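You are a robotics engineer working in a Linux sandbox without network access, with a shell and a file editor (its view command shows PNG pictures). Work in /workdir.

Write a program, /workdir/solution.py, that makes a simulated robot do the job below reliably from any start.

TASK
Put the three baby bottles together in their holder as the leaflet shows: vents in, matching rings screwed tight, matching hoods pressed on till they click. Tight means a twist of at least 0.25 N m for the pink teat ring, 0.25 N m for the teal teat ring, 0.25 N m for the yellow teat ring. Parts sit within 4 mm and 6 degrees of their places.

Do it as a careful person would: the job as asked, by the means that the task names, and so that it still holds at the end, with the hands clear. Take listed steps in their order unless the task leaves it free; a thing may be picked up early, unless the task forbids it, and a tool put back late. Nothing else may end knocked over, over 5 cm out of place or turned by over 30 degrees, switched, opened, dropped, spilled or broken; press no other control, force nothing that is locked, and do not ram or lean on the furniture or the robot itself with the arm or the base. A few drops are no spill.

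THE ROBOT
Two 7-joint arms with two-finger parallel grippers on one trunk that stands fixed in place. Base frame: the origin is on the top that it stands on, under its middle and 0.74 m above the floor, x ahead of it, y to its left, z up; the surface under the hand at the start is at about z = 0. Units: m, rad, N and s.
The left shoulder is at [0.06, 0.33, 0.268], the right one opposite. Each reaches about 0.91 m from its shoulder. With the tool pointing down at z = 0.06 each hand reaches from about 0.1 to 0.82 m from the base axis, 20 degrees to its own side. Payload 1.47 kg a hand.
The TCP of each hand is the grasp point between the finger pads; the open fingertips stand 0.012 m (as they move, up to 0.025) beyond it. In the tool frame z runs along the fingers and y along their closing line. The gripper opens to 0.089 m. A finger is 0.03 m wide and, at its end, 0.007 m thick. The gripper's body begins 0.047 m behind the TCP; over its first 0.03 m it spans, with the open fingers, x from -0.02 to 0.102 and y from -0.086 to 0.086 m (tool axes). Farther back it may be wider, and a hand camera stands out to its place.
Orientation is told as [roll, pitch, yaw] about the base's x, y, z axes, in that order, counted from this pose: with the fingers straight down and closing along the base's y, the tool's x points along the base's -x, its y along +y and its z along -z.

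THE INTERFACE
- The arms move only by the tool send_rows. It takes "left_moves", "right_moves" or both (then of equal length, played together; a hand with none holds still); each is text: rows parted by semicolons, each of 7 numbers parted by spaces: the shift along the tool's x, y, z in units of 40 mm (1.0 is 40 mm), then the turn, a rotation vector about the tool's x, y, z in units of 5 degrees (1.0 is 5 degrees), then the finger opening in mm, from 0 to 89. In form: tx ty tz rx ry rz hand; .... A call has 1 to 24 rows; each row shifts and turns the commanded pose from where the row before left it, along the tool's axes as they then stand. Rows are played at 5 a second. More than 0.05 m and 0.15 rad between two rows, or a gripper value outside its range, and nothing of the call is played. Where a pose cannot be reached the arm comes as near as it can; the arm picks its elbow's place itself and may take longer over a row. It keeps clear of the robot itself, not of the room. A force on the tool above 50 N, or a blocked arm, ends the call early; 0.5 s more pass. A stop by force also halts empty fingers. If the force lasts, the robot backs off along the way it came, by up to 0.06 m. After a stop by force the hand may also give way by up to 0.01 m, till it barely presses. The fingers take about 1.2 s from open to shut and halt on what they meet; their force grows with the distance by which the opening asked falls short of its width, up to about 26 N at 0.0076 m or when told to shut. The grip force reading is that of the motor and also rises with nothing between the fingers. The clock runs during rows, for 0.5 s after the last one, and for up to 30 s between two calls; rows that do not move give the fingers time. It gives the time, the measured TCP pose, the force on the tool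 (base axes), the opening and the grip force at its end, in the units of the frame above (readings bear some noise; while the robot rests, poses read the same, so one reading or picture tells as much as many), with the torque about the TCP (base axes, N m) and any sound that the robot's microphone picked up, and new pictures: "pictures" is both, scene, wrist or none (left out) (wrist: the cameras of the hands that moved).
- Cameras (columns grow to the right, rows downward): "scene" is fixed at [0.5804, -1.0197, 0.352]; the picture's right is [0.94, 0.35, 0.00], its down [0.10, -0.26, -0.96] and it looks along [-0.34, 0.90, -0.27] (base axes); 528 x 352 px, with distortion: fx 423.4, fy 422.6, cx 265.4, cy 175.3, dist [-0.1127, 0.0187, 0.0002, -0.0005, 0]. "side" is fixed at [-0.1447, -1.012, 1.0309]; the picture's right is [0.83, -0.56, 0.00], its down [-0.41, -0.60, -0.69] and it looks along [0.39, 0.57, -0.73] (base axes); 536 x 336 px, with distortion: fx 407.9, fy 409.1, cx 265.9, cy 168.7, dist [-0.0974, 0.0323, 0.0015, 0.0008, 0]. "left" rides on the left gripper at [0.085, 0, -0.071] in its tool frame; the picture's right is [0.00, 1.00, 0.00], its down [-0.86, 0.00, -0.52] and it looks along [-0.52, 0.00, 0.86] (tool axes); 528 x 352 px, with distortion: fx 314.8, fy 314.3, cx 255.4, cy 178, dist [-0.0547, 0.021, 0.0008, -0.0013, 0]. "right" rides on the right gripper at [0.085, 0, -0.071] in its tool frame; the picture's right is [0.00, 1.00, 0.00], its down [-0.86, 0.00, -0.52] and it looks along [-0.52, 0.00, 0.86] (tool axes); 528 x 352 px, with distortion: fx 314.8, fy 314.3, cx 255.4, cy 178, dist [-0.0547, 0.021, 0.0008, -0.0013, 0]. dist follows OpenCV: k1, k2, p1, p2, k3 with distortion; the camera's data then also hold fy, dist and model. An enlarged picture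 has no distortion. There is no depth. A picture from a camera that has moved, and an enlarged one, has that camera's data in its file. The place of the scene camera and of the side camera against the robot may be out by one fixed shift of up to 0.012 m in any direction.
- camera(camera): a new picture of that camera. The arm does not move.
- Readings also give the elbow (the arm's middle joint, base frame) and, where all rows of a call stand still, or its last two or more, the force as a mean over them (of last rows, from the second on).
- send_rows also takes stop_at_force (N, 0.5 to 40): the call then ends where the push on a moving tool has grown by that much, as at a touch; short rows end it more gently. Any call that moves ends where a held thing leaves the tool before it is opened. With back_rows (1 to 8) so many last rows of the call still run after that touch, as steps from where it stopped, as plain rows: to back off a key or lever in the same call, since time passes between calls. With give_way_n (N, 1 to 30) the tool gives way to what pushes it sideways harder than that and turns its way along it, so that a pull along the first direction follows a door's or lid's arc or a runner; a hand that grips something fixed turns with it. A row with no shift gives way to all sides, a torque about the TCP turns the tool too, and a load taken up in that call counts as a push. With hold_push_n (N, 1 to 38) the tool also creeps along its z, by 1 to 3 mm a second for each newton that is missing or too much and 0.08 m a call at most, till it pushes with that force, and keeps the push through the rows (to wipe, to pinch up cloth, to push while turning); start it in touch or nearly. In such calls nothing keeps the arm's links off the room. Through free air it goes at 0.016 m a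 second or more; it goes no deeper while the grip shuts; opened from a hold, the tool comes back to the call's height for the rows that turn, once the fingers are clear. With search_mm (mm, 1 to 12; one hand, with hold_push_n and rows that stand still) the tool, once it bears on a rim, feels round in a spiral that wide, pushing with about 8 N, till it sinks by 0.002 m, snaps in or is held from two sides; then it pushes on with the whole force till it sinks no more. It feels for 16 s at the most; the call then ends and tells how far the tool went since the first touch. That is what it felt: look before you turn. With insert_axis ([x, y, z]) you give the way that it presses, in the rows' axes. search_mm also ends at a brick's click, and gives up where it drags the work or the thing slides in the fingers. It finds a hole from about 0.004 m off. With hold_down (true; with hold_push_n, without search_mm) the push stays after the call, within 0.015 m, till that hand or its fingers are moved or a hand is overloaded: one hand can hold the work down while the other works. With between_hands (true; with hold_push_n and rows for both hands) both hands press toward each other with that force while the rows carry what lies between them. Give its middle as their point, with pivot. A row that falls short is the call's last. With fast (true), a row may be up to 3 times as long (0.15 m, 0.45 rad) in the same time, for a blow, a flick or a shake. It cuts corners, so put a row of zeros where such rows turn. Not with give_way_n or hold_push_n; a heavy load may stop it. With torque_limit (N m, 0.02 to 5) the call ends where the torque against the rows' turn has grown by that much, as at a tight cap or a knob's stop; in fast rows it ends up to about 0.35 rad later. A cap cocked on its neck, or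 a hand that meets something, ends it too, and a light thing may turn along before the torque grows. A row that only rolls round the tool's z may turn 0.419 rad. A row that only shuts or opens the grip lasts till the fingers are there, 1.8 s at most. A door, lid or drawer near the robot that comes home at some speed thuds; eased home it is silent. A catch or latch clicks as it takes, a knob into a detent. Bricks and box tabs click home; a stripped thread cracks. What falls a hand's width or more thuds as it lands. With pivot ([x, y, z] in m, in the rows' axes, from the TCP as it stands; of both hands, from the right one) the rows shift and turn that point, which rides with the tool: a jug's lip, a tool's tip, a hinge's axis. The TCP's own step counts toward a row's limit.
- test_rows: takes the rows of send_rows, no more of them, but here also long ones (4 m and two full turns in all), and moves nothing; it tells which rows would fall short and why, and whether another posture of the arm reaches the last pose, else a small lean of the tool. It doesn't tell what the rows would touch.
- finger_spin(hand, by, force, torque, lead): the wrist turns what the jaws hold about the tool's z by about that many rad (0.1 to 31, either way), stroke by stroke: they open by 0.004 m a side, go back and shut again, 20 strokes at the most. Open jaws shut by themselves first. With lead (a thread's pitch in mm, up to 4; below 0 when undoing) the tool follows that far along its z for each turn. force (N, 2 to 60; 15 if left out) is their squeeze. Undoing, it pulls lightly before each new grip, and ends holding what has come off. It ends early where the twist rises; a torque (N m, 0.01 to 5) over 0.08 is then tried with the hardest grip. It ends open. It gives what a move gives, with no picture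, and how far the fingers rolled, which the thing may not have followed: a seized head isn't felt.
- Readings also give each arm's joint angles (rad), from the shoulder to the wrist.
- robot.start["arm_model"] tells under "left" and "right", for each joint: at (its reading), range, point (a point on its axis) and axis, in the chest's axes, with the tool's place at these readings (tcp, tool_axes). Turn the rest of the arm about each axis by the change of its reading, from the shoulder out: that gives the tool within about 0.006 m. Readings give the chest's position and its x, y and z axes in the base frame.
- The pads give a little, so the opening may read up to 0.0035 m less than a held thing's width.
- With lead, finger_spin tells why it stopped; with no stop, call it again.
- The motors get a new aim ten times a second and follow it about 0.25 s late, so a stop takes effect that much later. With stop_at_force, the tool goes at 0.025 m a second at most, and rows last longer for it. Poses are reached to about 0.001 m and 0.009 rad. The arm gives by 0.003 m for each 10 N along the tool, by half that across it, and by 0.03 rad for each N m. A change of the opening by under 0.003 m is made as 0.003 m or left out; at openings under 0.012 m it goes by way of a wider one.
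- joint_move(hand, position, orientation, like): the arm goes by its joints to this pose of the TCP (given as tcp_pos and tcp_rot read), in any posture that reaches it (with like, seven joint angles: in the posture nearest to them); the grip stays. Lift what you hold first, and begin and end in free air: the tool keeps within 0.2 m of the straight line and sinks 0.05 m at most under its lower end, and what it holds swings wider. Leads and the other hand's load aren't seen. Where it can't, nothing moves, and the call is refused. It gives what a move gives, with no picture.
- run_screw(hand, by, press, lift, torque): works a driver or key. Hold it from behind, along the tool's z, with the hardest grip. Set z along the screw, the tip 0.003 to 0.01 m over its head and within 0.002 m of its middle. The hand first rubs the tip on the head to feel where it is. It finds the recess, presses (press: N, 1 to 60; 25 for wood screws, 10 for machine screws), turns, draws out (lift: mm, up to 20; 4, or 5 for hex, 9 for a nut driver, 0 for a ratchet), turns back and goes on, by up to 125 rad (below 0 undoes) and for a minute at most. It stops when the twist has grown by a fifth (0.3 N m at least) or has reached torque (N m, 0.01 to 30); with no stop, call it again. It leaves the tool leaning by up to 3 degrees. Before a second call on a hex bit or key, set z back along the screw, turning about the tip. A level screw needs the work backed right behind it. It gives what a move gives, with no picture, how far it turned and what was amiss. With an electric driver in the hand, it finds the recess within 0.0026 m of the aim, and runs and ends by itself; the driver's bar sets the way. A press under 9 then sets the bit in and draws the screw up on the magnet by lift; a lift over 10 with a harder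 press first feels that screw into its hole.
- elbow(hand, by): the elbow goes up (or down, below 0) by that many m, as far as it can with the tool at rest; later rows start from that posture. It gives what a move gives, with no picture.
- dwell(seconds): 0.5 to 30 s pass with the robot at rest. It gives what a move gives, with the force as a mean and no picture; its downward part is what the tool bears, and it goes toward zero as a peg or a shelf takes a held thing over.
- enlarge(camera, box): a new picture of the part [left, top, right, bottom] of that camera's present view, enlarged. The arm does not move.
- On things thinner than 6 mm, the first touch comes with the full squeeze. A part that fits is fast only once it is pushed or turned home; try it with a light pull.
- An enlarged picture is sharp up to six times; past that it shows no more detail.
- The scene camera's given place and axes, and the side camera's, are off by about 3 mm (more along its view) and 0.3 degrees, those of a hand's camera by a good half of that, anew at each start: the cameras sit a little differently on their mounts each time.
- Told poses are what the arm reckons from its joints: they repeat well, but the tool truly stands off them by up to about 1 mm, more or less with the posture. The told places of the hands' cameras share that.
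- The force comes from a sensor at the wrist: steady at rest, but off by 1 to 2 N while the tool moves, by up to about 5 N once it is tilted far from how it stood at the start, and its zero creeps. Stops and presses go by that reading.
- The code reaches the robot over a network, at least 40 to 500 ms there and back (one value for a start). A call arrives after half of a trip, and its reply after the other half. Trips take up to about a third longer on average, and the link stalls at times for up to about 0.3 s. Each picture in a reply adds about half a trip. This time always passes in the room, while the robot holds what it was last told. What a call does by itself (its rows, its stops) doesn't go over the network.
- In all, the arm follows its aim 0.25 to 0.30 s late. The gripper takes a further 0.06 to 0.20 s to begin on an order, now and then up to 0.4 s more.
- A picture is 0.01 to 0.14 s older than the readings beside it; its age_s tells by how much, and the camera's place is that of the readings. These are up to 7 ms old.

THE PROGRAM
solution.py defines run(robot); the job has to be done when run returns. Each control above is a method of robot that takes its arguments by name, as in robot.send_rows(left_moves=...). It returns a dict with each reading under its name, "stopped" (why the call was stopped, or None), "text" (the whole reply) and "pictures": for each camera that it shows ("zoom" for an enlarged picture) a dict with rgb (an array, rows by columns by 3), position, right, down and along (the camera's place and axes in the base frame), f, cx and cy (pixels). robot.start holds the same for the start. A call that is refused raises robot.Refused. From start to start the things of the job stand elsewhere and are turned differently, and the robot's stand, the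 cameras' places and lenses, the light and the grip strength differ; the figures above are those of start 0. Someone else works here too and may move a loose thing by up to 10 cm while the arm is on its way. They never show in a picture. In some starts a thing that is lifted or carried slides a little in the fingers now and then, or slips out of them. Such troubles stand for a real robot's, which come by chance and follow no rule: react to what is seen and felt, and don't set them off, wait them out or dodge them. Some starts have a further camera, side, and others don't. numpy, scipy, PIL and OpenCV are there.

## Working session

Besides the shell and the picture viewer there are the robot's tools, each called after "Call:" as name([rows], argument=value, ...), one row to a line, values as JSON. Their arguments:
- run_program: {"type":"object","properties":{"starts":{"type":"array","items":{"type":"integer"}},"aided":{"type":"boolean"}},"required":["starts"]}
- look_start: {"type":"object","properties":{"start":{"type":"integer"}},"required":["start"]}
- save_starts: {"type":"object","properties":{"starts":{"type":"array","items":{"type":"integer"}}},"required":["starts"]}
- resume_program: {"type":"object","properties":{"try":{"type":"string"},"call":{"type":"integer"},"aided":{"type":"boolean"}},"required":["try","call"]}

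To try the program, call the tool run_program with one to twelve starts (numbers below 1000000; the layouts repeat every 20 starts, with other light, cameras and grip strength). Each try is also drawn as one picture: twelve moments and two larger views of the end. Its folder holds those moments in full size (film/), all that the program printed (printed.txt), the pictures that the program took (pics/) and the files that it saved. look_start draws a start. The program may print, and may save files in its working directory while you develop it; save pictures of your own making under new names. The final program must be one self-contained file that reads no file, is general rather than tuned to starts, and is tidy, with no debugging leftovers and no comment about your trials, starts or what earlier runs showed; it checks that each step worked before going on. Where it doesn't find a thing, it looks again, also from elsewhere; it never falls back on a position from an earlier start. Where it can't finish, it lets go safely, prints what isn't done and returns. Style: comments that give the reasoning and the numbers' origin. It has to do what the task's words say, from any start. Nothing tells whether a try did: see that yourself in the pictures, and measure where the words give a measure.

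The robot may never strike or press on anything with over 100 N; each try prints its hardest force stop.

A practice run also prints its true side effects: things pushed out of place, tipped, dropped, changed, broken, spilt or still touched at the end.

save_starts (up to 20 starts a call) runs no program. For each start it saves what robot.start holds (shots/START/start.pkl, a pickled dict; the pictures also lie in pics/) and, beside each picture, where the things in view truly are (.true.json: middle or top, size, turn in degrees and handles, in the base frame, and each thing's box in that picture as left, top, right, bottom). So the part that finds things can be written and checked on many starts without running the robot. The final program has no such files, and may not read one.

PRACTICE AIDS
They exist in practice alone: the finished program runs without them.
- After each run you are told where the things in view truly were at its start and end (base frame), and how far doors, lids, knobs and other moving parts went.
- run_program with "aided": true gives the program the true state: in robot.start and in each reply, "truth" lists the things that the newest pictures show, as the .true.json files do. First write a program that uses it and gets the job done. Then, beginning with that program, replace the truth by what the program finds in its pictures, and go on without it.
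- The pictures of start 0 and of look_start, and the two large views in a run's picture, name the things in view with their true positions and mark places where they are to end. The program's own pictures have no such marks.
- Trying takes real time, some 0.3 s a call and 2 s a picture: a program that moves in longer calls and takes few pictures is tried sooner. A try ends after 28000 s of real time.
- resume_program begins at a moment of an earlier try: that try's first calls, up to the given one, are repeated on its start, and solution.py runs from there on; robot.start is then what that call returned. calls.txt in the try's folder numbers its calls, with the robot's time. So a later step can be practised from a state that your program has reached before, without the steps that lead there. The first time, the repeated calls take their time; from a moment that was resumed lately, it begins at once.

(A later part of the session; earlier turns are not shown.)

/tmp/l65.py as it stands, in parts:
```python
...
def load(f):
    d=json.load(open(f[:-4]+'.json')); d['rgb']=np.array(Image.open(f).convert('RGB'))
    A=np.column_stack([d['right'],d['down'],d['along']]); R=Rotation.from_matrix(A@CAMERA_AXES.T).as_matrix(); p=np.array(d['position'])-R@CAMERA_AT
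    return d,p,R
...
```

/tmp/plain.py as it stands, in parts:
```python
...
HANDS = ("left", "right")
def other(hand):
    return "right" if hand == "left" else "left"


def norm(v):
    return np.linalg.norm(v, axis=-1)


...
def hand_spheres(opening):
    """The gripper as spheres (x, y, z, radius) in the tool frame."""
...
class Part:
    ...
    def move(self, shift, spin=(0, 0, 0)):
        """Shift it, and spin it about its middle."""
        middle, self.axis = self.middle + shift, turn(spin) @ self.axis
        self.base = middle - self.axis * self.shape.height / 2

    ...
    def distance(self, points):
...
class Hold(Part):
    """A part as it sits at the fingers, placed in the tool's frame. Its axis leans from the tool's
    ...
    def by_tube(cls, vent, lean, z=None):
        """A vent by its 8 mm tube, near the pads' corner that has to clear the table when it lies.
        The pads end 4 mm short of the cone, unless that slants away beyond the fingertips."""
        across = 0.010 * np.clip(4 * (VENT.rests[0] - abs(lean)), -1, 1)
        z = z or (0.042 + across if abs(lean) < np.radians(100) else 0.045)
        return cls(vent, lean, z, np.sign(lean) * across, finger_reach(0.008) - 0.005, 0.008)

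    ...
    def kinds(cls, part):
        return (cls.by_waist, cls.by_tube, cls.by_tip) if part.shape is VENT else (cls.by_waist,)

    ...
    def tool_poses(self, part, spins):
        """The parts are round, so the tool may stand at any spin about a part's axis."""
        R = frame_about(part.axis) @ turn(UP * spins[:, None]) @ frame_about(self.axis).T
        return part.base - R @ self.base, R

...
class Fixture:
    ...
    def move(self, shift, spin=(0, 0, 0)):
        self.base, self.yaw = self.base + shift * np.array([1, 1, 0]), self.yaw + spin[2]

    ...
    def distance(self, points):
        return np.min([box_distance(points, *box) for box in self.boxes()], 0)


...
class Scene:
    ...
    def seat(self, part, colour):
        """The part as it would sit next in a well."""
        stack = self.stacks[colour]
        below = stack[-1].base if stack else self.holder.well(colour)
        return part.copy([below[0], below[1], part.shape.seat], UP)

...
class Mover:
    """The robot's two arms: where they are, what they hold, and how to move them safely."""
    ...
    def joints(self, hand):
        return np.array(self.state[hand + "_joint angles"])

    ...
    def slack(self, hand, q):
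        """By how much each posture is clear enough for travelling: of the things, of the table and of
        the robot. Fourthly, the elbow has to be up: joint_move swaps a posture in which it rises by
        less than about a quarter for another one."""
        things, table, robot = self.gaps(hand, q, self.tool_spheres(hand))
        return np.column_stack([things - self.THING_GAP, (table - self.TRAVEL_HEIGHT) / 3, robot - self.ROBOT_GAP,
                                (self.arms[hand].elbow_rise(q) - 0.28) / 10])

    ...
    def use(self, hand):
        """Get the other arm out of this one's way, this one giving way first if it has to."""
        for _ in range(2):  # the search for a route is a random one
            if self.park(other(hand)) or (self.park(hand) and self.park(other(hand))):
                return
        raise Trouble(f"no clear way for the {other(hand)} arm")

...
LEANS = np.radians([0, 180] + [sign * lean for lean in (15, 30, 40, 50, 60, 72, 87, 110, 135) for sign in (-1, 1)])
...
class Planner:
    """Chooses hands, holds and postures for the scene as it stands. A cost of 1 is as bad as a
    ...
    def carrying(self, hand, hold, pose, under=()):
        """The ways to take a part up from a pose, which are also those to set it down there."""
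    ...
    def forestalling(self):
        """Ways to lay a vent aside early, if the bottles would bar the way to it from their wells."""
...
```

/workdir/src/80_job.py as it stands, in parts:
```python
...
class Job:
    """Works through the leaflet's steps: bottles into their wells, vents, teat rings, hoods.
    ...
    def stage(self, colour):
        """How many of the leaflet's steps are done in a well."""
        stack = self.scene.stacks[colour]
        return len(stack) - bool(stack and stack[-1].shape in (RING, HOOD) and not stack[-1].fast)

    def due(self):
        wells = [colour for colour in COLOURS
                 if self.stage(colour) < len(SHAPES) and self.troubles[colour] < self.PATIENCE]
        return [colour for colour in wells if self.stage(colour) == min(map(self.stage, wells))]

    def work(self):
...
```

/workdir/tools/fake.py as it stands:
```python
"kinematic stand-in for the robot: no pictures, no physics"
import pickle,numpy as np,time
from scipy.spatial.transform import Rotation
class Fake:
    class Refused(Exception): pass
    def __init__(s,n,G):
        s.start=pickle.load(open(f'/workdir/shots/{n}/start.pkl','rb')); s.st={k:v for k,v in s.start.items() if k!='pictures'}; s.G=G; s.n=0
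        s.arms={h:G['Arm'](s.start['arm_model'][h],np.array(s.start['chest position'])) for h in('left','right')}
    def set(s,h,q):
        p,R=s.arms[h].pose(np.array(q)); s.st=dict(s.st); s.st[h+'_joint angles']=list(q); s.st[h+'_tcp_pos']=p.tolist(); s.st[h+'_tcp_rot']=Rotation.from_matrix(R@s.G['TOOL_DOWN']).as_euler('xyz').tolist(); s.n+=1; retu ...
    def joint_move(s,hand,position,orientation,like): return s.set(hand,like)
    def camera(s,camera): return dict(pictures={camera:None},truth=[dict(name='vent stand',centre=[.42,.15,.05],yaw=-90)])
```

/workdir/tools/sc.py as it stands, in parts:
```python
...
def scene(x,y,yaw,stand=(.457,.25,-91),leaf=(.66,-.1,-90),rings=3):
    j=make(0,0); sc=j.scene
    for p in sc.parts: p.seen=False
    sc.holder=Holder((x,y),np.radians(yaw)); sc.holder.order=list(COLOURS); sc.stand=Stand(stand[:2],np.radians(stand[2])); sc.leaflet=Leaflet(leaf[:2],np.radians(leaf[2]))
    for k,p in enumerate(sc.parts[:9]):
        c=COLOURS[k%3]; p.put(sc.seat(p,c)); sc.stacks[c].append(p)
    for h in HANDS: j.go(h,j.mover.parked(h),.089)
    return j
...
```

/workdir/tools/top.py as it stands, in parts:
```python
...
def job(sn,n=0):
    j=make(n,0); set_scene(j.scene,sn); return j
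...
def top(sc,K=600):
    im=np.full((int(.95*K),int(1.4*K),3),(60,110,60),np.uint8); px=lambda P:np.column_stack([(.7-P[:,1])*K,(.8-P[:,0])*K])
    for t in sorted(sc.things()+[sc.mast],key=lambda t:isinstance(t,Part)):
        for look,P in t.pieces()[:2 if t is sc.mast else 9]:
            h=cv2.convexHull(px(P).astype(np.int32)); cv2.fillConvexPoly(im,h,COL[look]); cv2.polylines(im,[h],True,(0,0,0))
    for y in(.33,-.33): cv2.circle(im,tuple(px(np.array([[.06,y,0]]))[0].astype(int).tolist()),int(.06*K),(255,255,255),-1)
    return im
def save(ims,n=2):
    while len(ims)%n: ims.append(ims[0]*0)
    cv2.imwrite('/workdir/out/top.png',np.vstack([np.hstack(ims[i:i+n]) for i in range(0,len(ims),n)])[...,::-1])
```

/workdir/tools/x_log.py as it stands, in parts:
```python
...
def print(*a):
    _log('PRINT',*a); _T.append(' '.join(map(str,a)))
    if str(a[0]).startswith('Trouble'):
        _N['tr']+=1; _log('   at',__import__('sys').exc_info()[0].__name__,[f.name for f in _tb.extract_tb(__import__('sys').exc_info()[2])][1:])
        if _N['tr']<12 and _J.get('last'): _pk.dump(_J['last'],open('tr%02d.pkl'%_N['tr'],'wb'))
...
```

```bash
cd /workdir; cat tools/top.py; cat tools/pl.py; ls runs | grep -E "start(10|30|50|70|90)$"; ls runs/042_start90 runs/042_start90/pics | head -40
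```

```text
"plan view of a scene, and a kinematic job from a logged scene"
import sys; sys.path.insert(0,'/workdir/tools'); sys.path.insert(0,'/tmp')
from pl import *
import pickle
np.set_printoptions(precision=3,suppress=True,linewidth=200)
def set_scene(sc,sn):
    for p,(b,a,s,r,f) in zip(sc.parts,sn['parts']): p.base,p.axis,p.seen,p.resting,p.fast=b.copy(),a.copy(),s,r,f
    sc.holder,sc.stand,sc.leaflet=[x and K(*x) for x,K in zip(sn['fix'],(Holder,Stand,Leaflet))]
    if sc.holder: sc.holder.order=sn['order']
    sc.stacks={c:[sc.parts[i] for i in s] for c,s in sn['stacks'].items()}
def job(sn,n=0):
    j=make(n,0); set_scene(j.scene,sn); return j
COL={5:0,2:(170,170,170),3:(220,220,220),6:(255,100,160),7:(0,200,180),8:(255,210,0),9:(80,150,255)}
def top(sc,K=600):
    im=np.full((int(.95*K),int(1.4*K),3),(60,110,60),np.uint8); px=lambda P:np.column_stack([(.7-P[:,1])*K,(.8-P[:,0])*K])
    for t in sorted(sc.things()+[sc.mast],key=lambda t:isinstance(t,Part)):
        for look,P in t.pieces()[:2 if t is sc.mast else 9]:
            h=cv2.convexHull(px(P).astype(np.int32)); cv2.fillConvexPoly(im,h,COL[look]); cv2.polylines(im,[h],True,(0,0,0))
    for y in(.33,-.33): cv2.circle(im,tuple(px(np.array([[.06,y,0]]))[0].astype(int).tolist()),int(.06*K),(255,255,255),-1)
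    return im
def save(ims,n=2):
    while len(ims)%n: ims.append(ims[0]*0)
    cv2.imwrite('/workdir/out/top.png',np.vstack([np.hstack(ims[i:i+n]) for i in range(0,len(ims),n)])[...,::-1])
"offline test of Job.step on random layouts (kinematics only): pl.py first last [drop probability]"
import sys,time,shutil,importlib,os; sys.path.insert(0,'/workdir/tools'); sys.path.insert(0,'/tmp')
import plain as S
from plain import *
from fake import Fake
class F(Fake):
    def send_rows(s,**a):
        h='left' if 'left_moves' in a else 'right'; s.st=dict(s.st); s.st[h+'_opening']=float(a[h+'_moves'].split()[-1])/1e3; return s.st
def free(sc,part,gap):
    z=np.linspace(.004,part.shape.height-.008,30); sp=np.column_stack([part.base+z[:,None]*part.axis,part.shape.radius_at(z)]); feet=np.array([[.06,.33,0],[.06,-.33,0]])
    return (sc.distance(sp[:,:3],[part])-sp[:,3]).min()>gap and (norm((sp[:,None,:3]-feet)[...,:2])-sp[:,3:]).min()>.075+gap
def layout(sc,g):
    sc.leaflet=Leaflet((g.uniform(.56,.70),g.uniform(-.24,.14)),np.radians(g.uniform(-96,-84)))
    while 1:
        sc.holder=sc.stand=None
        h=Holder((g.uniform(.13,.39),g.uniform(-.2,.15)),np.radians(g.choice([90,-90])+g.normal()*6 if g.random()<.5 else g.uniform(-180,180)))
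        st=Stand((g.uniform(.31,.47),g.uniform(.1,.4)),np.radians(g.uniform(-107,-82)))
        P=np.vstack([p for _,p in h.pieces()]+[h.to_world([[x,y,.01] for x in(-.06,0,.06) for y in(-.04,.04)])])
        if sc.distance(P).min()>.04 and st.distance(P).min()>.04 and sc.distance(np.vstack([p for _,p in st.pieces()])).min()>.03 and norm((P[:,None]-[[.06,.33,0],[.06,-.33,0]])[...,:2]).min()>.12: break
    sc.holder,sc.stand=h,st; h.order=list(COLOURS)
    for p in sc.parts:
        box={BOTTLE:(.03,.49,-.19,.55),VENT:(.11,.56,-.17,.57)}.get(p.shape,(.07,.58,-.58,.05))
        while 1:
            c=p.rested(p.shape.rests[0],g.uniform(0,7),np.array([g.uniform(*box[:2]),g.uniform(*box[2:]),0]))
            if free(sc,c,.025): p.put(c); break
class J(Job):
    def go(s,h,q,op): s.mover.robot.set(h,q); s.mover.robot.st[h+'_opening']=s.mover.asked[h]=op; s.mover.state=s.mover.robot.st; s.mover.aim[h]=s.mover.pose(h)
    def note(s,k,w): s.o.append('%s%s%d/%.1f'%(k,w.hand[0].upper(),round(np.degrees(w.hold.lean)),w.cost))
    def pick(s,ways):
        w=s.reach(ways); s.note(w.hold.shape.name[0]+':',w); s.go(w.hand,w.q_lifted,w.hold.width); part=w.hold.part; part.seen=False
        if s.g.random()<s.drop:
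            for _ in range(999):
                c=part.rested(s.g.choice([r for r in part.shape.rests if not(part.shape is VENT and r<.5)]),s.g.uniform(0,7),(part.middle+(s.scene.holder.base-part.middle)*s.g.random()+s.g.normal(size=3)*.07)*[1,1,0])
                if free(s.scene,c,-.001) and c.middle[0]>-.05: part.put(c); s.o.append('DROP%d%s'%(np.degrees(c.tilt),c.middle[:2].round(2))); s.troubles.update([s.well]); return
        s.mover.load[w.hand]=w.hold
    def push(s,ways):
        w=s.reach(ways); s.note('PUSH',w); s.go(w.hand,w.q[-1],w.opening); w.hold.part.base=w.hold.part.base+w.lift[1]-.01*unit(w.lift[1]); s.o.append('(%.2f)'%norm(w.lift[-1][:2])); s.troubles.update([s.well])
    def put(s,ways,colour=None):
        w=s.reach(ways,True); s.note('>' if colour else '>TABLE',w); s.mover.load[w.hand]=None; s.go(w.hand,w.q[-1],w.opening); p=w.hold.part
        p.put(s.scene.seat(p,colour) if colour else w.part)
        if colour: s.scene.stacks[colour].append(p); s.troubles[colour]=0
    def screw(s,plans,ring):
        w,L,st=s.take_places(plans); s.o.append('S%.2f'%L); ring.base[2]=RING_HOME
    def click(s,ways,hood): s.reach(ways)
    def make_room(s,pl,w): s.o.append('ROOM(%s)'%w); Job.make_room(s,pl,w)
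def make(n,drop):
    j=J(F(n%20,vars(S))); j.mover.robot.st['stopped']=None; j.g=np.random.default_rng(n); j.drop=drop; layout(j.scene,j.g); j.eyes.survey=lambda:None; j.o=[]; j.mishaps=Trouble
    S.print=lambda *a:j.o.append('!'+a[0][9:]); return j
if __name__=='__main__':
  for n in range(int(sys.argv[1]),int(sys.argv[2])):
    j=make(n,float(sys.argv[3])); t=time.process_time(); j.work(); h=j.scene.holder
    print(n,'OK' if all(j.stage(c)==4 for c in COLOURS) else 'FAIL','%ds'%(time.process_time()-t),h.base[:2].round(2),round(np.degrees(h.yaw)),' '.join(j.o),flush=True)
010_start10
024_start10
031_start10
034_start30
035_start30
036_start30
038_start50
039_start70
042_start90
runs/042_start90:
calls.txt
film
film.png
pics
printed.txt
solution.py

runs/042_start90/pics:
000_left.json
000_left.png
000_right.json
000_right.png
000_scene.json
000_scene.png
000_side.json
000_side.png
006_right.json
006_right.png
009_right.json
009_right.png
011_right.json
011_right.png
014_right.json
014_right.png
016_right.json
016_right.png
023_left.json
023_left.png
026_left.json
026_left.png
028_left.json
028_left.png
031_left.json
031_left.png
033_left.json
033_left.png
041_right.json
041_right.png
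047_right.json
```

```bash
cd /workdir; cat /tmp/l65.py
```

```text
import sys,json,glob; sys.path.insert(0,'/tmp')
from plain import *
from PIL import Image
np.set_printoptions(precision=4,suppress=True,linewidth=200)
def load(f):
    d=json.load(open(f[:-4]+'.json')); d['rgb']=np.array(Image.open(f).convert('RGB'))
    A=np.column_stack([d['right'],d['down'],d['along']]); R=Rotation.from_matrix(A@CAMERA_AXES.T).as_matrix(); p=np.array(d['position'])-R@CAMERA_AT
    return d,p,R
fs=sorted(f for f in glob.glob('/workdir/runs/039_start65/pics/*.png') if not f.split('/')[-1].startswith('000'))[:10]
print([f.split('/')[-1] for f in fs])
V=[]
for f in fs:
    d,p,R=load(f); v=View(d,p,R,np.zeros(6)); op=.089
    pad, tip = op / 2 - 0.001, finger_reach(op) + 0.0015
    for side in (-1, 1):
        finger = [(x, side * (pad + out), tip - back) for x in (-0.0165, 0.0165) for out, back in ((0, 0), (0.01, 0), (0, 0.07), (0.02, 0.04), (0.04, 0.07))]
        fill(v.labels, v.project(p + finger @ R.T), UNKNOWN)
    V.append(v)
L=find_fixture(V,Leaflet); print(L and (L.base,np.degrees(L.yaw),edge_support(V,L)))
T=Leaflet((.625,-.078),np.radians(-85)); print('true',edge_support(V,T))
ims=[]
for v in V:
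    im=v.image.astype(np.uint8).copy()
    for t,c in ((L,(255,0,0)),(T,(0,0,255))):
        if t:
            pts=v.outline(t)[1]
            for q in pts: cv2.circle(im,tuple(q.round().astype(int).tolist()),1,c,-1)
    ims.append(cv2.resize(im,(396,264)))
ims+= [ims[0]*0]*2
Image.fromarray(np.vstack([np.hstack(ims[i:i+3]) for i in range(0,12,3)])).save('/tmp/l65.png')
```

```bash
cd /workdir; ls runs/034_start30/v001.pkl runs/038_start50/v001.pkl runs/035_start30/v001.pkl runs/036_start30/v001.pkl 2>&1; cat > /tmp/t20.py <<'EOF'
import sys,glob; sys.path.insert(0,'/workdir/tools')
from top import *
for f in ('034_start30','038_start50'):
    D=pickle.load(open('/workdir/runs/%s/v001.pkl'%f,'rb'))
    for seed in range(8):
        j=job(D['scene'],10); g=np.random.default_rng(seed)
        if seed:
            for t in j.scene.parts: t.move(g.normal(size=3)*[.001,.001,0],[0,0,g.normal()*.02])
            j.scene.holder.move(g.normal(size=3)*.0007,[0,0,g.normal()*.005])
            j.scene.stand.move(g.normal(size=3)*.001,[0,0,g.normal()*.005])
        else: save([top(j.scene)],1)
        v=min(j.scene.parts[3:6],key=lambda p:norm(p.middle-[.383,.012,0]))
        t=time.process_time(); pl=Planner(j.mover); w=pl.forestalling()
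        sc=j.scene
        sc.foreseen=[sc.seat(p,p.colour) for p in sc.parts[:3]]
        later=[(round(np.degrees(l)),h,hold.__name__,round(ws[0].cost,2)) for l in np.radians([-87,-72,72,87,-50,50,-110,110]) for h in HANDS for hold in Hold.kinds(v) for ws in [Planner(j.mover).carrying(h,hold(v,l),v)] if ws]
        sc.foreseen=[]
        now=[(round(np.degrees(l)),h,hold.__name__,round(ws[0].cost,2)) for l in LEANS for h in HANDS for hold in Hold.kinds(v) for ws in [Planner(j.mover).carrying(h,hold(v,l),v)] if ws]
        print(f,seed,v.middle,np.degrees(np.arctan2(v.axis[1],v.axis[0])).round(),w and (w[0].hand,round(np.degrees(w[0].hold.lean)),round(w[0].cost,2)),'now',now,'later',later,'%.0fs'%(time.process_time()-t),flush=True)
EOF
OMP_NUM_THREADS=1 python /tmp/t20.py
```

```text
runs/034_start30/v001.pkl
runs/035_start30/v001.pkl
runs/036_start30/v001.pkl
runs/038_start50/v001.pkl
034_start30 0 [0.383 0.011 0.013] 3.0 ('right', -110, np.float64(2.18)) now [(-110, 'left', 'by_tube', np.float64(1.95)), (-110, 'right', 'by_tube', np.float64(2.18)), (110, 'left', 'by_tube', np.float64(1.99)), (110, 'right', 'by_tube', np.float64(2.27))] later [] 7s
034_start30 1 [0.383 0.011 0.013] 4.0 ('right', -110, np.float64(2.24)) now [(-110, 'left', 'by_tube', np.float64(2.0)), (-110, 'right', 'by_tube', np.float64(2.24)), (110, 'left', 'by_tube', np.float64(2.04)), (110, 'right', 'by_tube', np.float64(2.34))] later [] 6s
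034_start30 2 [0.383 0.011 0.013] 4.0 ('right', -110, np.float64(2.02)) now [(-110, 'left', 'by_tube', np.float64(1.78)), (-110, 'right', 'by_tube', np.float64(2.02)), (110, 'left', 'by_tube', np.float64(1.82)), (110, 'right', 'by_tube', np.float64(2.12))] later [] 7s
034_start30 3 [0.383 0.013 0.013] 3.0 None now [] later [] 7s
034_start30 4 [0.382 0.01  0.013] 3.0 None now [] later [] 7s
034_start30 5 [0.382 0.012 0.013] 3.0 None now [] later [] 8s
034_start30 6 [0.382 0.01  0.013] 4.0 ('right', -110, np.float64(2.21)) now [(-110, 'left', 'by_tube', np.float64(1.97)), (-110, 'right', 'by_tube', np.float64(2.21)), (110, 'left', 'by_tube', np.float64(2.01)), (110, 'right', 'by_tube', np.float64(2.3))] later [] 7s
034_start30 7 [0.381 0.011 0.013] 4.0 None now [] later [] 7s
038_start50 0 [0.384 0.011 0.013] 3.0 ('right', -110, np.float64(2.17)) now [(-110, 'left', 'by_tube', np.float64(1.94)), (-110, 'right', 'by_tube', np.float64(2.17)), (110, 'left', 'by_tube', np.float64(1.98)), (110, 'right', 'by_tube', np.float64(2.25))] later [] 7s
038_start50 1 [0.384 0.011 0.013] 4.0 ('right', -110, np.float64(2.22)) now [(-110, 'left', 'by_tube', np.float64(1.98)), (-110, 'right', 'by_tube', np.float64(2.22)), (110, 'left', 'by_tube', np.float64(2.03)), (110, 'right', 'by_tube', np.float64(2.32))] later [] 6s
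038_start50 2 [0.384 0.011 0.013] 4.0 ('right', -110, np.float64(2.02)) now [(-110, 'left', 'by_tube', np.float64(1.78)), (-110, 'right', 'by_tube', np.float64(2.02)), (110, 'left', 'by_tube', np.float64(1.82)), (110, 'right', 'by_tube', np.float64(2.11))] later [] 7s
038_start50 3 [0.384 0.013 0.013] 3.0 ('right', -110, np.float64(2.28)) now [(-110, 'left', 'by_tube', np.float64(2.05)), (-110, 'right', 'by_tube', np.float64(2.28)), (110, 'left', 'by_tube', np.float64(2.09)), (110, 'right', 'by_tube', np.float64(2.35))] later [] 7s
038_start50 4 [0.383 0.01  0.013] 3.0 None now [] later [] 7s
038_start50 5 [0.383 0.012 0.013] 3.0 None now [] later [] 7s
038_start50 6 [0.383 0.01  0.013] 4.0 ('right', -110, np.float64(2.2)) now [(-110, 'left', 'by_tube', np.float64(1.96)), (-110, 'right', 'by_tube', np.float64(2.2)), (110, 'left', 'by_tube', np.float64(2.0)), (110, 'right', 'by_tube', np.float64(2.28))] later [] 7s
038_start50 7 [0.382 0.011 0.013] 4.0 None now [] later [] 7s
```

View /workdir/out/top.png

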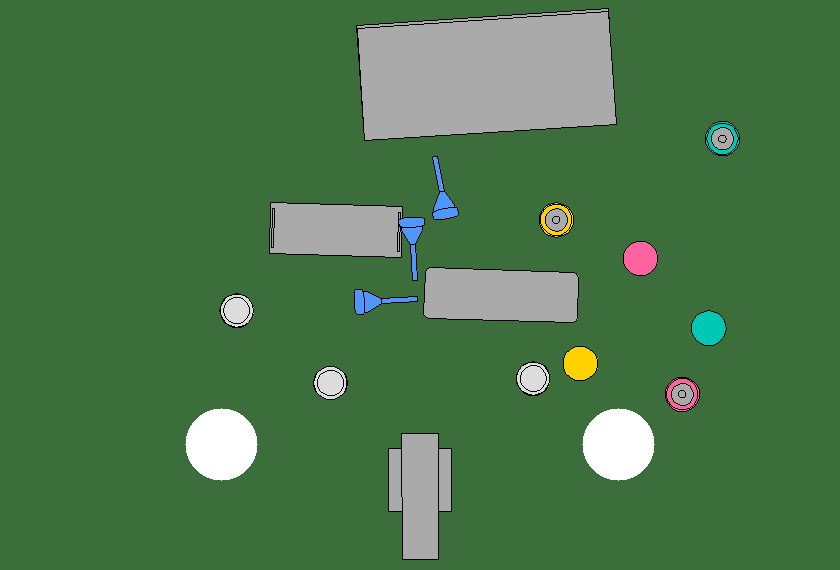

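```bash
cd /workdir; ls runs/042_start90/pics | grep png | head -14; python - <<'EOF'
import json,glob
for f in sorted(glob.glob('shots/10/pics/*scene*.true.json')):
    for t in json.load(open(f)) if isinstance(json.load(open(f)),list) else json.load(open(f)).get('things',[]):
        print({k:v for k,v in t.items() if k!='box'})
EOF
```

```text
000_left.png
000_right.png
000_scene.png
000_side.png
006_right.png
009_right.png
011_right.png
014_right.png
016_right.png
023_left.png
026_left.png
028_left.png
031_left.png
033_left.png
{'name': 'bottle holder', 'centre': [0.307, -0.135, 0.016], 'size': [0.256, 0.084, 0.032], 'yaw': -92.0, 'tilt': 0, 'foot_top_z': [0.0, 0.032]}
{'name': 'pink bottle', 'centre': [0.161, 0.149, 0.059], 'size': [0.056, 0.056, 0.118], 'yaw': 28.0, 'tilt': 0, 'foot_top_z': [0.0, 0.118]}
{'name': 'vent tube', 'centre': [0.299, 0.055, 0.013], 'size': [0.042, 0.042, 0.103], 'yaw': -174.0, 'tilt': 80, 'foot_top_z': [-0.021, 0.047]}
{'name': 'teal bottle', 'centre': [0.283, 0.306, 0.059], 'size': [0.056, 0.056, 0.118], 'yaw': 6.0, 'tilt': 0, 'foot_top_z': [0.0, 0.118]}
{'name': 'vent tube', 'centre': [0.488, -0.034, 0.013], 'size': [0.042, 0.042, 0.103], 'yaw': -80.0, 'tilt': 79, 'foot_top_z': [-0.017, 0.043]}
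{'name': 'yellow bottle', 'centre': [0.168, -0.188, 0.059], 'size': [0.056, 0.056, 0.118], 'yaw': -180.0, 'tilt': 0, 'foot_top_z': [0.0, 0.118]}
{'name': 'vent tube', 'centre': [0.383, 0.012, 0.013], 'size': [0.042, 0.042, 0.103], 'yaw': 92.0, 'tilt': 80, 'foot_top_z': [-0.021, 0.047]}
{'name': 'pink teat ring', 'centre': [0.142, -0.437, 0.031], 'size': [0.057, 0.057, 0.061], 'yaw': 159.0, 'tilt': 0, 'foot_top_z': [0.0, 0.061]}
{'name': 'pink bottle hood', 'centre': [0.368, -0.367, 0.026], 'size': [0.058, 0.058, 0.051], 'yaw': 136.0, 'tilt': 0, 'foot_top_z': [0.0, 0.051]}
{'name': 'teal teat ring', 'centre': [0.567, -0.503, 0.031], 'size': [0.057, 0.057, 0.061], 'yaw': 75.0, 'tilt': 0, 'foot_top_z': [0.0, 0.061]}
{'name': 'teal bottle hood', 'centre': [0.253, -0.481, 0.026], 'size': [0.058, 0.058, 0.051], 'yaw': -127.0, 'tilt': 0, 'foot_top_z': [0.0, 0.051]}
{'name': 'yellow teat ring', 'centre': [0.433, -0.226, 0.031], 'size': [0.057, 0.057, 0.061], 'yaw': 36.0, 'tilt': 0, 'foot_top_z': [0.0, 0.061]}
{'name': 'yellow bottle hood', 'centre': [0.193, -0.267, 0.026], 'size': [0.058, 0.058, 0.051], 'yaw': -79.0, 'tilt': 0, 'foot_top_z': [0.0, 0.051]}
{'name': 'vent stand', 'centre': [0.416, 0.142, 0.052], 'size': [0.22, 0.084, 0.103], 'yaw': -92.0, 'tilt': 0, 'foot_top_z': [0.0, 0.103]}
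{'name': 'leaflet', 'centre': [0.672, -0.111, 0.133], 'size': [0.42, 0.193, 0.265], 'yaw': -86.0, 'tilt': 0, 'foot_top_z': [0.0, 0.265]}
```

```bash
cd /workdir; cat > /tmp/t21.py <<'EOF'
import sys,glob; sys.path.insert(0,'/workdir/tools')
from top import *
D=pickle.load(open('/workdir/runs/034_start30/v001.pkl','rb'))
for seed in (0,3,4):
    j=job(D['scene'],10); g=np.random.default_rng(seed)
    if seed:
        for t in j.scene.parts: t.move(g.normal(size=3)*[.001,.001,0],[0,0,g.normal()*.02])
        j.scene.holder.move(g.normal(size=3)*.0007,[0,0,g.normal()*.005])
        j.scene.stand.move(g.normal(size=3)*.001,[0,0,g.normal()*.005])
    sc=j.scene; v=min(sc.parts[3:6],key=lambda p:norm(p.middle-[.383,.012,0]))
    print('seed',seed)
    spins=np.radians(np.arange(0,360,2.5))
    for z in (0.015,0.026,0.035,0.045,0.052):
        row=[]
        for lean in (72,87,95,102,110,118,126,135,145):
            h=Hold.by_tube(v,np.radians(lean),z); p,R=h.tool_poses(v,spins); best=(-1,)
            sp=hand_spheres(h.width+.011); pts=p[:,None]+sp[:,:3]@np.swapaxes(R,1,2)
            th=(sc.distance(pts,[v])-sp[:,3]).min(1); tb=(pts[...,2]-sp[:,3]).min(1); own=(v.distance(pts)-sp[:,3]).min(1)
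            m=np.minimum(np.minimum(th-.0025,tb-.002),own-.001); i=m.argmax()
            row.append('%4.0f/%3.0f/%3.0f@%3.0f(%d)'%(th[i]*1e3,tb[i]*1e3,own[i]*1e3,np.degrees(np.arcsin(R[i,2,1])),(m>0).sum()))
        print(z,' '.join(row))
EOF
OMP_NUM_THREADS=1 python /tmp/t21.py
```

```text
seed 0
0.015   -6/  0/  6@  0(0)   -4/ -1/  6@  7(0)   -3/ -3/  6@ 15(0)   -3/ -3/  6@ 15(0)   -3/ -3/  6@ 15(0)   -3/ -3/  6@ 15(0)   -3/ -3/  6@ 15(0)   -4/ -3/  6@ 15(0)   -8/ -3/  6@ 15(0)
0.026   -8/  0/  6@ -7(0)   -3/  0/  6@ 10(0)   -1/ -1/  6@ 17(0)   -1/ -1/  6@ 17(0)   -1/ -2/  6@ 17(0)   -2/ -2/  6@ 17(0)   -1/ -2/  6@ 20(0)   -2/ -2/  6@ 17(0)   -7/ -1/  6@ 15(0)
0.035   -4/ -4/  6@-42(0)    2/ -0/  6@-20(0)    2/  1/  5@-15(0)    0/  3/  6@  5(0)   -0/  2/  6@ 10(0)   -0/  1/  6@ 10(0)   -0/  1/  6@ 12(0)    0/ -0/  6@ 17(0)   -5/ -1/  6@ 20(0)
0.045    2/ -1/  6@-32(0)    1/  1/  4@-22(0)    4/  1/  1@-22(0)    3/  2/  1@-15(1)    3/  3/  3@-10(4)    1/  5/  4@  0(0)   -1/  4/  6@  5(0)   -1/  3/  6@ 10(0)   -3/  2/  6@ 17(0)
0.052    4/ -0/  5@-34(0)    2/  0/  0@-32(0)   -0/  2/ -2@-25(0)    2/  3/ -2@-20(0)    2/  4/ -1@-10(0)    3/  4/  1@-10(6)    1/  6/  3@ -2(0)   -1/  5/  5@  5(0)   -3/  3/  6@ 15(0)
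seed 3
0.015   -5/  0/  6@  0(0)   -3/ -1/  6@  5(0)   -2/ -2/  6@ 12(0)   -2/ -2/  6@ 12(0)   -2/ -2/  6@ 12(0)   -2/ -3/  6@ 12(0)   -2/ -3/  6@ 12(0)   -4/ -3/  6@ 15(0)   -8/ -3/  6@ 15(0)
0.026   -8/ -1/  6@-12(0)   -2/  1/  6@  7(0)   -0/ -1/  6@ 15(0)   -0/ -1/  6@ 15(0)   -1/ -1/  6@ 15(0)   -1/ -1/  6@ 15(0)   -1/ -1/  6@ 15(0)   -1/ -1/  6@ 15(0)   -7/ -1/  6@ 15(0)
0.035   -4/ -5/  6@-47(0)    1/ -0/  6@-20(0)    1/  1/  5@-15(0)    0/  3/  6@  2(0)   -0/  3/  6@  5(0)   -0/  2/  6@  7(0)    0/  1/  6@ 10(0)    1/ -0/  6@ 17(0)   -4/ -0/  6@ 17(0)
0.045    1/ -1/  6@-32(0)    2/  0/  4@-25(0)    3/  1/  1@-22(0)    3/  2/  1@-17(0)    3/  3/  3@-12(3)    0/  5/  4@  0(0)   -1/  5/  6@  2(0)   -2/  4/  6@  7(0)   -4/  2/  6@ 15(0)
0.052    3/ -0/  5@-34(0)    1/  0/  0@-32(0)   -0/  2/ -2@-25(0)    1/  3/ -2@-20(0)    2/  4/ -1@-10(0)    3/  4/  1@-12(3)    1/  5/  3@ -5(0)   -1/  5/  5@  5(0)   -4/  4/  6@ 12(0)
seed 4
0.015   -6/ -0/  6@  2(0)   -4/ -1/  6@  7(0)   -3/ -3/  6@ 17(0)   -3/ -3/  6@ 17(0)   -3/ -3/  6@ 17(0)   -3/ -4/  6@ 17(0)   -3/ -4/  6@ 17(0)   -4/ -3/  6@ 15(0)   -8/ -4/  6@ 17(0)
0.026   -8/  0/  6@ -7(0)   -3/  0/  6@ 10(0)   -1/ -2/  6@ 20(0)   -1/ -2/  6@ 20(0)   -1/ -2/  6@ 20(0)   -2/ -2/  6@ 20(0)   -2/ -2/  6@ 20(0)   -2/ -2/  6@ 20(0)   -8/ -2/  6@ 17(0)
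0.035   -5/ -5/  6@-51(0)    0/ -0/  6@-20(0)    1/  1/  5@-12(0)   -0/  2/  6@  7(0)   -0/  2/  6@ 10(0)   -1/  1/  6@ 12(0)   -0/ -0/  6@ 17(0)    0/ -1/  6@ 20(0)   -4/ -1/  6@ 20(0)
0.045    2/ -1/  6@-32(0)    1/  1/  4@-22(0)    4/  1/  1@-22(0)    3/  2/  1@-15(1)    2/  4/  3@ -7(0)    1/  5/  4@  2(0)   -1/  4/  6@  7(0)   -1/  3/  6@ 10(0)   -3/  2/  6@ 17(0)
0.052    0/  0/  5@-32(0)    2/  0/  0@-32(0)    0/  2/ -2@-25(0)    2/  3/ -2@-20(0)    3/  4/ -1@-10(0)    3/  5/  1@ -7(3)    1/  7/  3@  0(0)   -1/  5/  5@  5(0)   -3/  3/  6@ 15(0)
```

```bash
cd /workdir; wc -l runs/042_start85/calls.txt; awk 'NR>0' runs/042_start85/calls.txt | cut -c1-200 | sed -n '1,4p'; grep -n "" runs/042_start85/calls.txt | cut -c1-230 | awk '{print}' | sed -n '330,420p' | cut -c1-150; cat /tmp/res65.py; cat tools/fake.py
```

```text
721 runs/042_start85/calls.txt
1 2.9 s joint_move
2 5.2 s joint_move
3 11.9 s joint_move
4 12.2 s camera
330:330 666.5 s send_rows
331:331 668.3 s send_rows
332:332 700.1 s joint_move
333:333 701.6 s joint_move
334:334 703.2 s joint_move
335:335 706.6 s joint_move
336:336 709.2 s joint_move
337:337 712.5 s joint_move
338:338 717.0 s joint_move
339:339 717.4 s camera
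340:340 722.1 s joint_move
341:341 722.4 s camera
342:342 726.3 s joint_move
343:343 726.6 s camera
344:344 729.2 s joint_move
345:345 729.5 s camera
346:346 734.1 s joint_move
347:347 734.4 s camera
348:348 736.9 s joint_move
349:349 739.1 s joint_move
350:350 743.9 s joint_move
351:351 744.2 s camera
352:352 749.0 s joint_move
353:353 749.3 s camera
354:354 753.2 s joint_move
355:355 753.5 s camera
356:356 756.1 s joint_move
357:357 756.4 s camera
358:358 761.0 s joint_move
359:359 761.3 s camera
360:360 785.4 s joint_move
361:361 788.2 s joint_move
362:362 789.7 s send_rows
363:363 793.6 s joint_move
364:364 794.6 s send_rows
365:365 794.9 s camera
366:366 796.7 s send_rows
367:367 797.0 s camera
368:368 798.2 s send_rows
369:369 801.4 s send_rows
370:370 803.6 s send_rows
371:371 805.8 s send_rows
372:372 808.4 s joint_move
373:373 809.4 s send_rows
374:374 809.7 s camera
375:375 811.3 s send_rows
376:376 811.6 s camera
377:377 813.0 s send_rows
378:378 815.4 s send_rows
379:379 816.8 s send_rows
380:380 817.8 s send_rows
381:381 818.8 s send_rows
382:382 820.2 s send_rows
383:383 821.2 s send_rows
384:384 822.7 s send_rows
385:385 824.1 s send_rows
386:386 825.4 s send_rows
387:387 825.6 s camera
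388:388 836.3 s joint_move
389:389 839.3 s joint_move
390:390 841.1 s send_rows
391:391 843.0 s send_rows
392:392 846.7 s joint_move
393:393 850.4 s joint_move
394:394 852.2 s joint_move
395:395 854.6 s joint_move
396:396 856.4 s send_rows
397:397 856.8 s camera
398:398 858.9 s send_rows
399:399 859.2 s camera
400:400 860.5 s send_rows
401:401 863.7 s send_rows
402:402 865.9 s send_rows
403:403 866.9 s send_rows
404:404 867.2 s camera
405:405 868.7 s send_rows
406:406 869.0 s camera
407:407 870.4 s send_rows
408:408 873.6 s send_rows
409:409 875.7 s send_rows
410:410 876.7 s send_rows
411:411 877.7 s send_rows
412:412 882.5 s send_rows
413:413 884.4 s send_rows
414:414 888.8 s send_rows
415:415 890.9 s send_rows
416:416 891.9 s send_rows
417:417 893.0 s send_rows
418:418 894.0 s send_rows
419:419 898.8 s send_rows
420:420 901.1 s send_rows

_SN={'parts': [[[0.24217882805219348, -0.0620239291165073, 0.008], [0.0, 0.0, 1.0], True, True, False], [[0.24368508476979, -0.14780701798225868, 0.008], [0.0, 0.0, 1.0], True, True, False], [[0.24405742987981915, -0.23318543421601798, 0.008], [0.0, 0.0, 1.0], True, True, False], [[0.24217882805219348, -0.0620239291165073, 0.032], [0.0, 0.0, 1.0], True, True, False], [[0.24368508476979, -0.14780701798225868, 0.032], [0.0, 0.0, 1.0], True, True, False], [[0.24405742987981915, -0.23318543421601798, 0.032], [0.0, 0.0, 1.0], True, True, False], [[0.24217882805219348, -0.0620239291165073, 0.1135], [0.0, 0.0, 1.0], True, True, True], [[0.24368508476979, -0.14780701798225868, 0.1135], [0.0, 0.0, 1.0], True, True, True], [[0.24405742987981915, -0.23318543421601798, 0.1135], [0.0, 0.0, 1.0], True, True, True], [[0.24217882805219348, -0.0620239291165073, 0.13], [0.0, 0.0, 1.0], True, True, True], [[0.35500082385251075, -0.5712383157481523, 0.00027118247280252805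], [-3.2893529401722755e-08, 1.5662464625177704e-08, 0.9999999999999994], False, True, False], [[0.12876218684820512, -0.20763105722043598, 7.436612702618403e-05], [-8.424764055590508e-09, 5.364669091084118e-10, 1.0], True, True, False]], 'fix': [[[0.24278243648081013, -0.1465988169074999, 0.0], 1.5924106364504056], [[0.37534198521349016, 0.10674158425171827, 0.0], 1.5193174932848823], [[0.6281921149376758, -0.07606454333263994, 0.0], -1.4928775345603682]], 'order': ['yellow', 'teal', 'pink'], 'stacks': {'pink': [0, 3, 6, 9], 'teal': [1, 4, 7], 'yellow': [2, 5, 8]}}
_MOUNTS={'left': [-0.000648935276590499, -3.983717494660154e-05, -0.004381638672984801, 0.0014173630033649835, 0.0016164253115873882, -0.0016915637557221954], 'right': [-0.0014319072459497654, -0.000279725379439202, 0.0009371206388302318, 0.0016081868724654041, 0.000528460719450515, -0.0016461866843174853]}
_IDX=10
_init=Job.__init__
def _i(self,robot):
    _init(self,robot); sc=self.scene
    for p,(b,a,s,r,f) in zip(sc.parts,_SN['parts']): p.base,p.axis,p.seen,p.resting,p.fast=np.array(b),np.array(a),s,r,f
    sc.holder,sc.stand,sc.leaflet=[K(*x) for x,K in zip(_SN['fix'],(Holder,Stand,Leaflet))]
    sc.holder.order=_SN['order']; sc.stacks={c:[sc.parts[i] for i in s] for c,s in _SN['stacks'].items()}
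    for h in HANDS: self.eyes.mounts[h][:]=_MOUNTS[h]
    self.eyes.calibrated=True; self.doubt=False
    self.mover.load['right']=Hold.by_waist(sc.parts[_IDX],0.0); self.mover.asked['right']=0
Job.__init__=_i
"kinematic stand-in for the robot: no pictures, no physics"
import pickle,numpy as np,time
from scipy.spatial.transform import Rotation
class Fake:
    class Refused(Exception): pass
    def __init__(s,n,G):
        s.start=pickle.load(open(f'/workdir/shots/{n}/start.pkl','rb')); s.st={k:v for k,v in s.start.items() if k!='pictures'}; s.G=G; s.n=0
        s.arms={h:G['Arm'](s.start['arm_model'][h],np.array(s.start['chest position'])) for h in('left','right')}
    def set(s,h,q):
        p,R=s.arms[h].pose(np.array(q)); s.st=dict(s.st); s.st[h+'_joint angles']=list(q); s.st[h+'_tcp_pos']=p.tolist(); s.st[h+'_tcp_rot']=Rotation.from_matrix(R@s.G['TOOL_DOWN']).as_euler('xyz').tolist(); s.n+=1; return s.st
    def joint_move(s,hand,position,orientation,like): return s.set(hand,like)
    def camera(s,camera): return dict(pictures={camera:None},truth=[dict(name='vent stand',centre=[.42,.15,.05],yaw=-90)])
```

```bash
cd /workdir; cat > solution.py <<'EOF'
def run(robot):
    s = robot.start
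    print({k: s[k] for k in s if "joint angles" in k or "opening" in k or "tcp" in k})
EOF
cat > /tmp/t22.py <<'EOF'
import sys,glob; sys.path.insert(0,'/workdir/tools')
from top import *
import traceback
r0=Mover.route
def route(s,h,goal):
    t=time.process_time(); P=r0(s,h,goal); t=time.process_time()-t
    if P is None:
        e=s.slack(h,np.array([s.joints(h),goal]))
        print('  ',h,'NONE',[f.name for f in traceback.extract_stack()][3:-2],np.round(e,3).tolist(),s.joints(h).round(2),s.joints(other(h)).round(2),flush=True)
    return P
Mover.route=route
D=pickle.load(open('/workdir/runs/040_start65/v001.pkl','rb'))
for seed in range(int(sys.argv[1]),int(sys.argv[2])):
    j=job(D['scene'],5); g=np.random.default_rng(seed); j.mover.random=np.random.default_rng(seed)
    for t in j.scene.parts: t.move(g.normal(size=3)*[.001,.001,0],[0,0,g.normal()*.02])
    j.scene.holder.move(g.normal(size=3)*.0007,[0,0,g.normal()*.005])
    j.due=lambda:[c for c in Job.due(j) if j.stage(c)<3]
    j.work(); j.mover.use('left'); print(seed,' '.join(o for o in j.o if o[0] in '!S'),flush=True)
EOF
OMP_NUM_THREADS=1 nohup python /tmp/t22.py 0 8 > /tmp/t22.out 2>&1 &
```

```text
(no output)
```

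Call:
resume_program(try="042_start85", call=331)

```text
start 85: the program ran to its end; ended at 668 s after 0 calls; force stops 0; side effects: none; picture: runs/043_start85/film.png
truly, at the start (base frame, m): bottle holder middle [0.243, -0.146, 0.016], turned -89.0 degrees; pink bottle middle [0.126, -0.07, 0.059], turned -7.0 degrees; vent tube middle [0.394, -0.057, 0.013], turned -34.0 degrees; teal bottle middle [0.329, 0.35, 0.059], turned 161.0 degrees; vent tube middle [0.214, 0.166, 0.013], turned -11.0 degrees; yellow bottle middle [0.031, 0.109, 0.059], turned -173.0 degrees; vent tube middle [0.475, -0.025, 0.013], turned -5.0 degrees; pink teat ring middle [0.088, -0.431, 0.031], turned -138.0 degrees; pink bottle hood middle [0.261, -0.458, 0.026], turned -81.0 degrees; teal teat ring middle [0.438, -0.315, 0.031], turned -55.0 degrees; teal bottle hood middle [0.354, -0.571, 0.026], turned 59.0 degrees; yellow teat ring middle [0.427, -0.42, 0.031], turned -108.0 degrees; yellow bottle hood middle [0.127, -0.208, 0.026], turned -135.0 degrees; vent stand middle [0.376, 0.108, 0.052], turned -93.0 degrees; leaflet middle [0.625, -0.078, 0.133], turned -85.0 degrees
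truly, at the end (base frame, m): bottle holder middle [0.243, -0.146, 0.016], turned -89.0 degrees; pink bottle middle [0.241, -0.062, 0.067], turned 23.0 degrees; vent tube middle [0.241, -0.062, 0.083], turned -105.0 degrees; teal bottle middle [0.244, -0.146, 0.067], turned 87.0 degrees; vent tube middle [0.245, -0.146, 0.084], turned -71.0 degrees; yellow bottle middle [0.244, -0.233, 0.067], turned 110.0 degrees; vent tube middle [0.244, -0.233, 0.084], turned -160.0 degrees; pink teat ring middle [0.241, -0.062, 0.143], turned 155.0 degrees; pink bottle hood middle [0.261, -0.458, 0.026], turned -81.0 degrees; teal teat ring middle [0.438, -0.315, 0.031], turned -55.0 degrees; teal bottle hood middle [0.354, -0.571, 0.026], turned 59.0 degrees; yellow teat ring middle [0.427, -0.42, 0.031], turned -108.0 degrees; yellow bottle hood middle [0.127, -0.208, 0.026], turned -135.0 degrees; vent stand middle [0.376, 0.108, 0.052], turned -93.0 degrees; leaflet middle [0.625, -0.078, 0.133], turned -85.0 degrees
{'left_tcp_pos': [0.2393, -0.0622, 0.238], 'left_tcp_rot': [0.0, -0.005, 1.843], 'left_opening': 0.0688, 'left_joint angles': [1.414, -0.134, -0.26, 2.152, -0.038, 1.124, -0.126], 'right_tcp_pos': [0.1537, 0.0199, 0.2001], 'right_tcp_rot': [0.012, -1.044, -0.773], 'right_opening': 0.0676, 'right_joint angles': [1.679, 0.293, 0.035, 1.95, -0.588, 1.794, -0.51]}
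```

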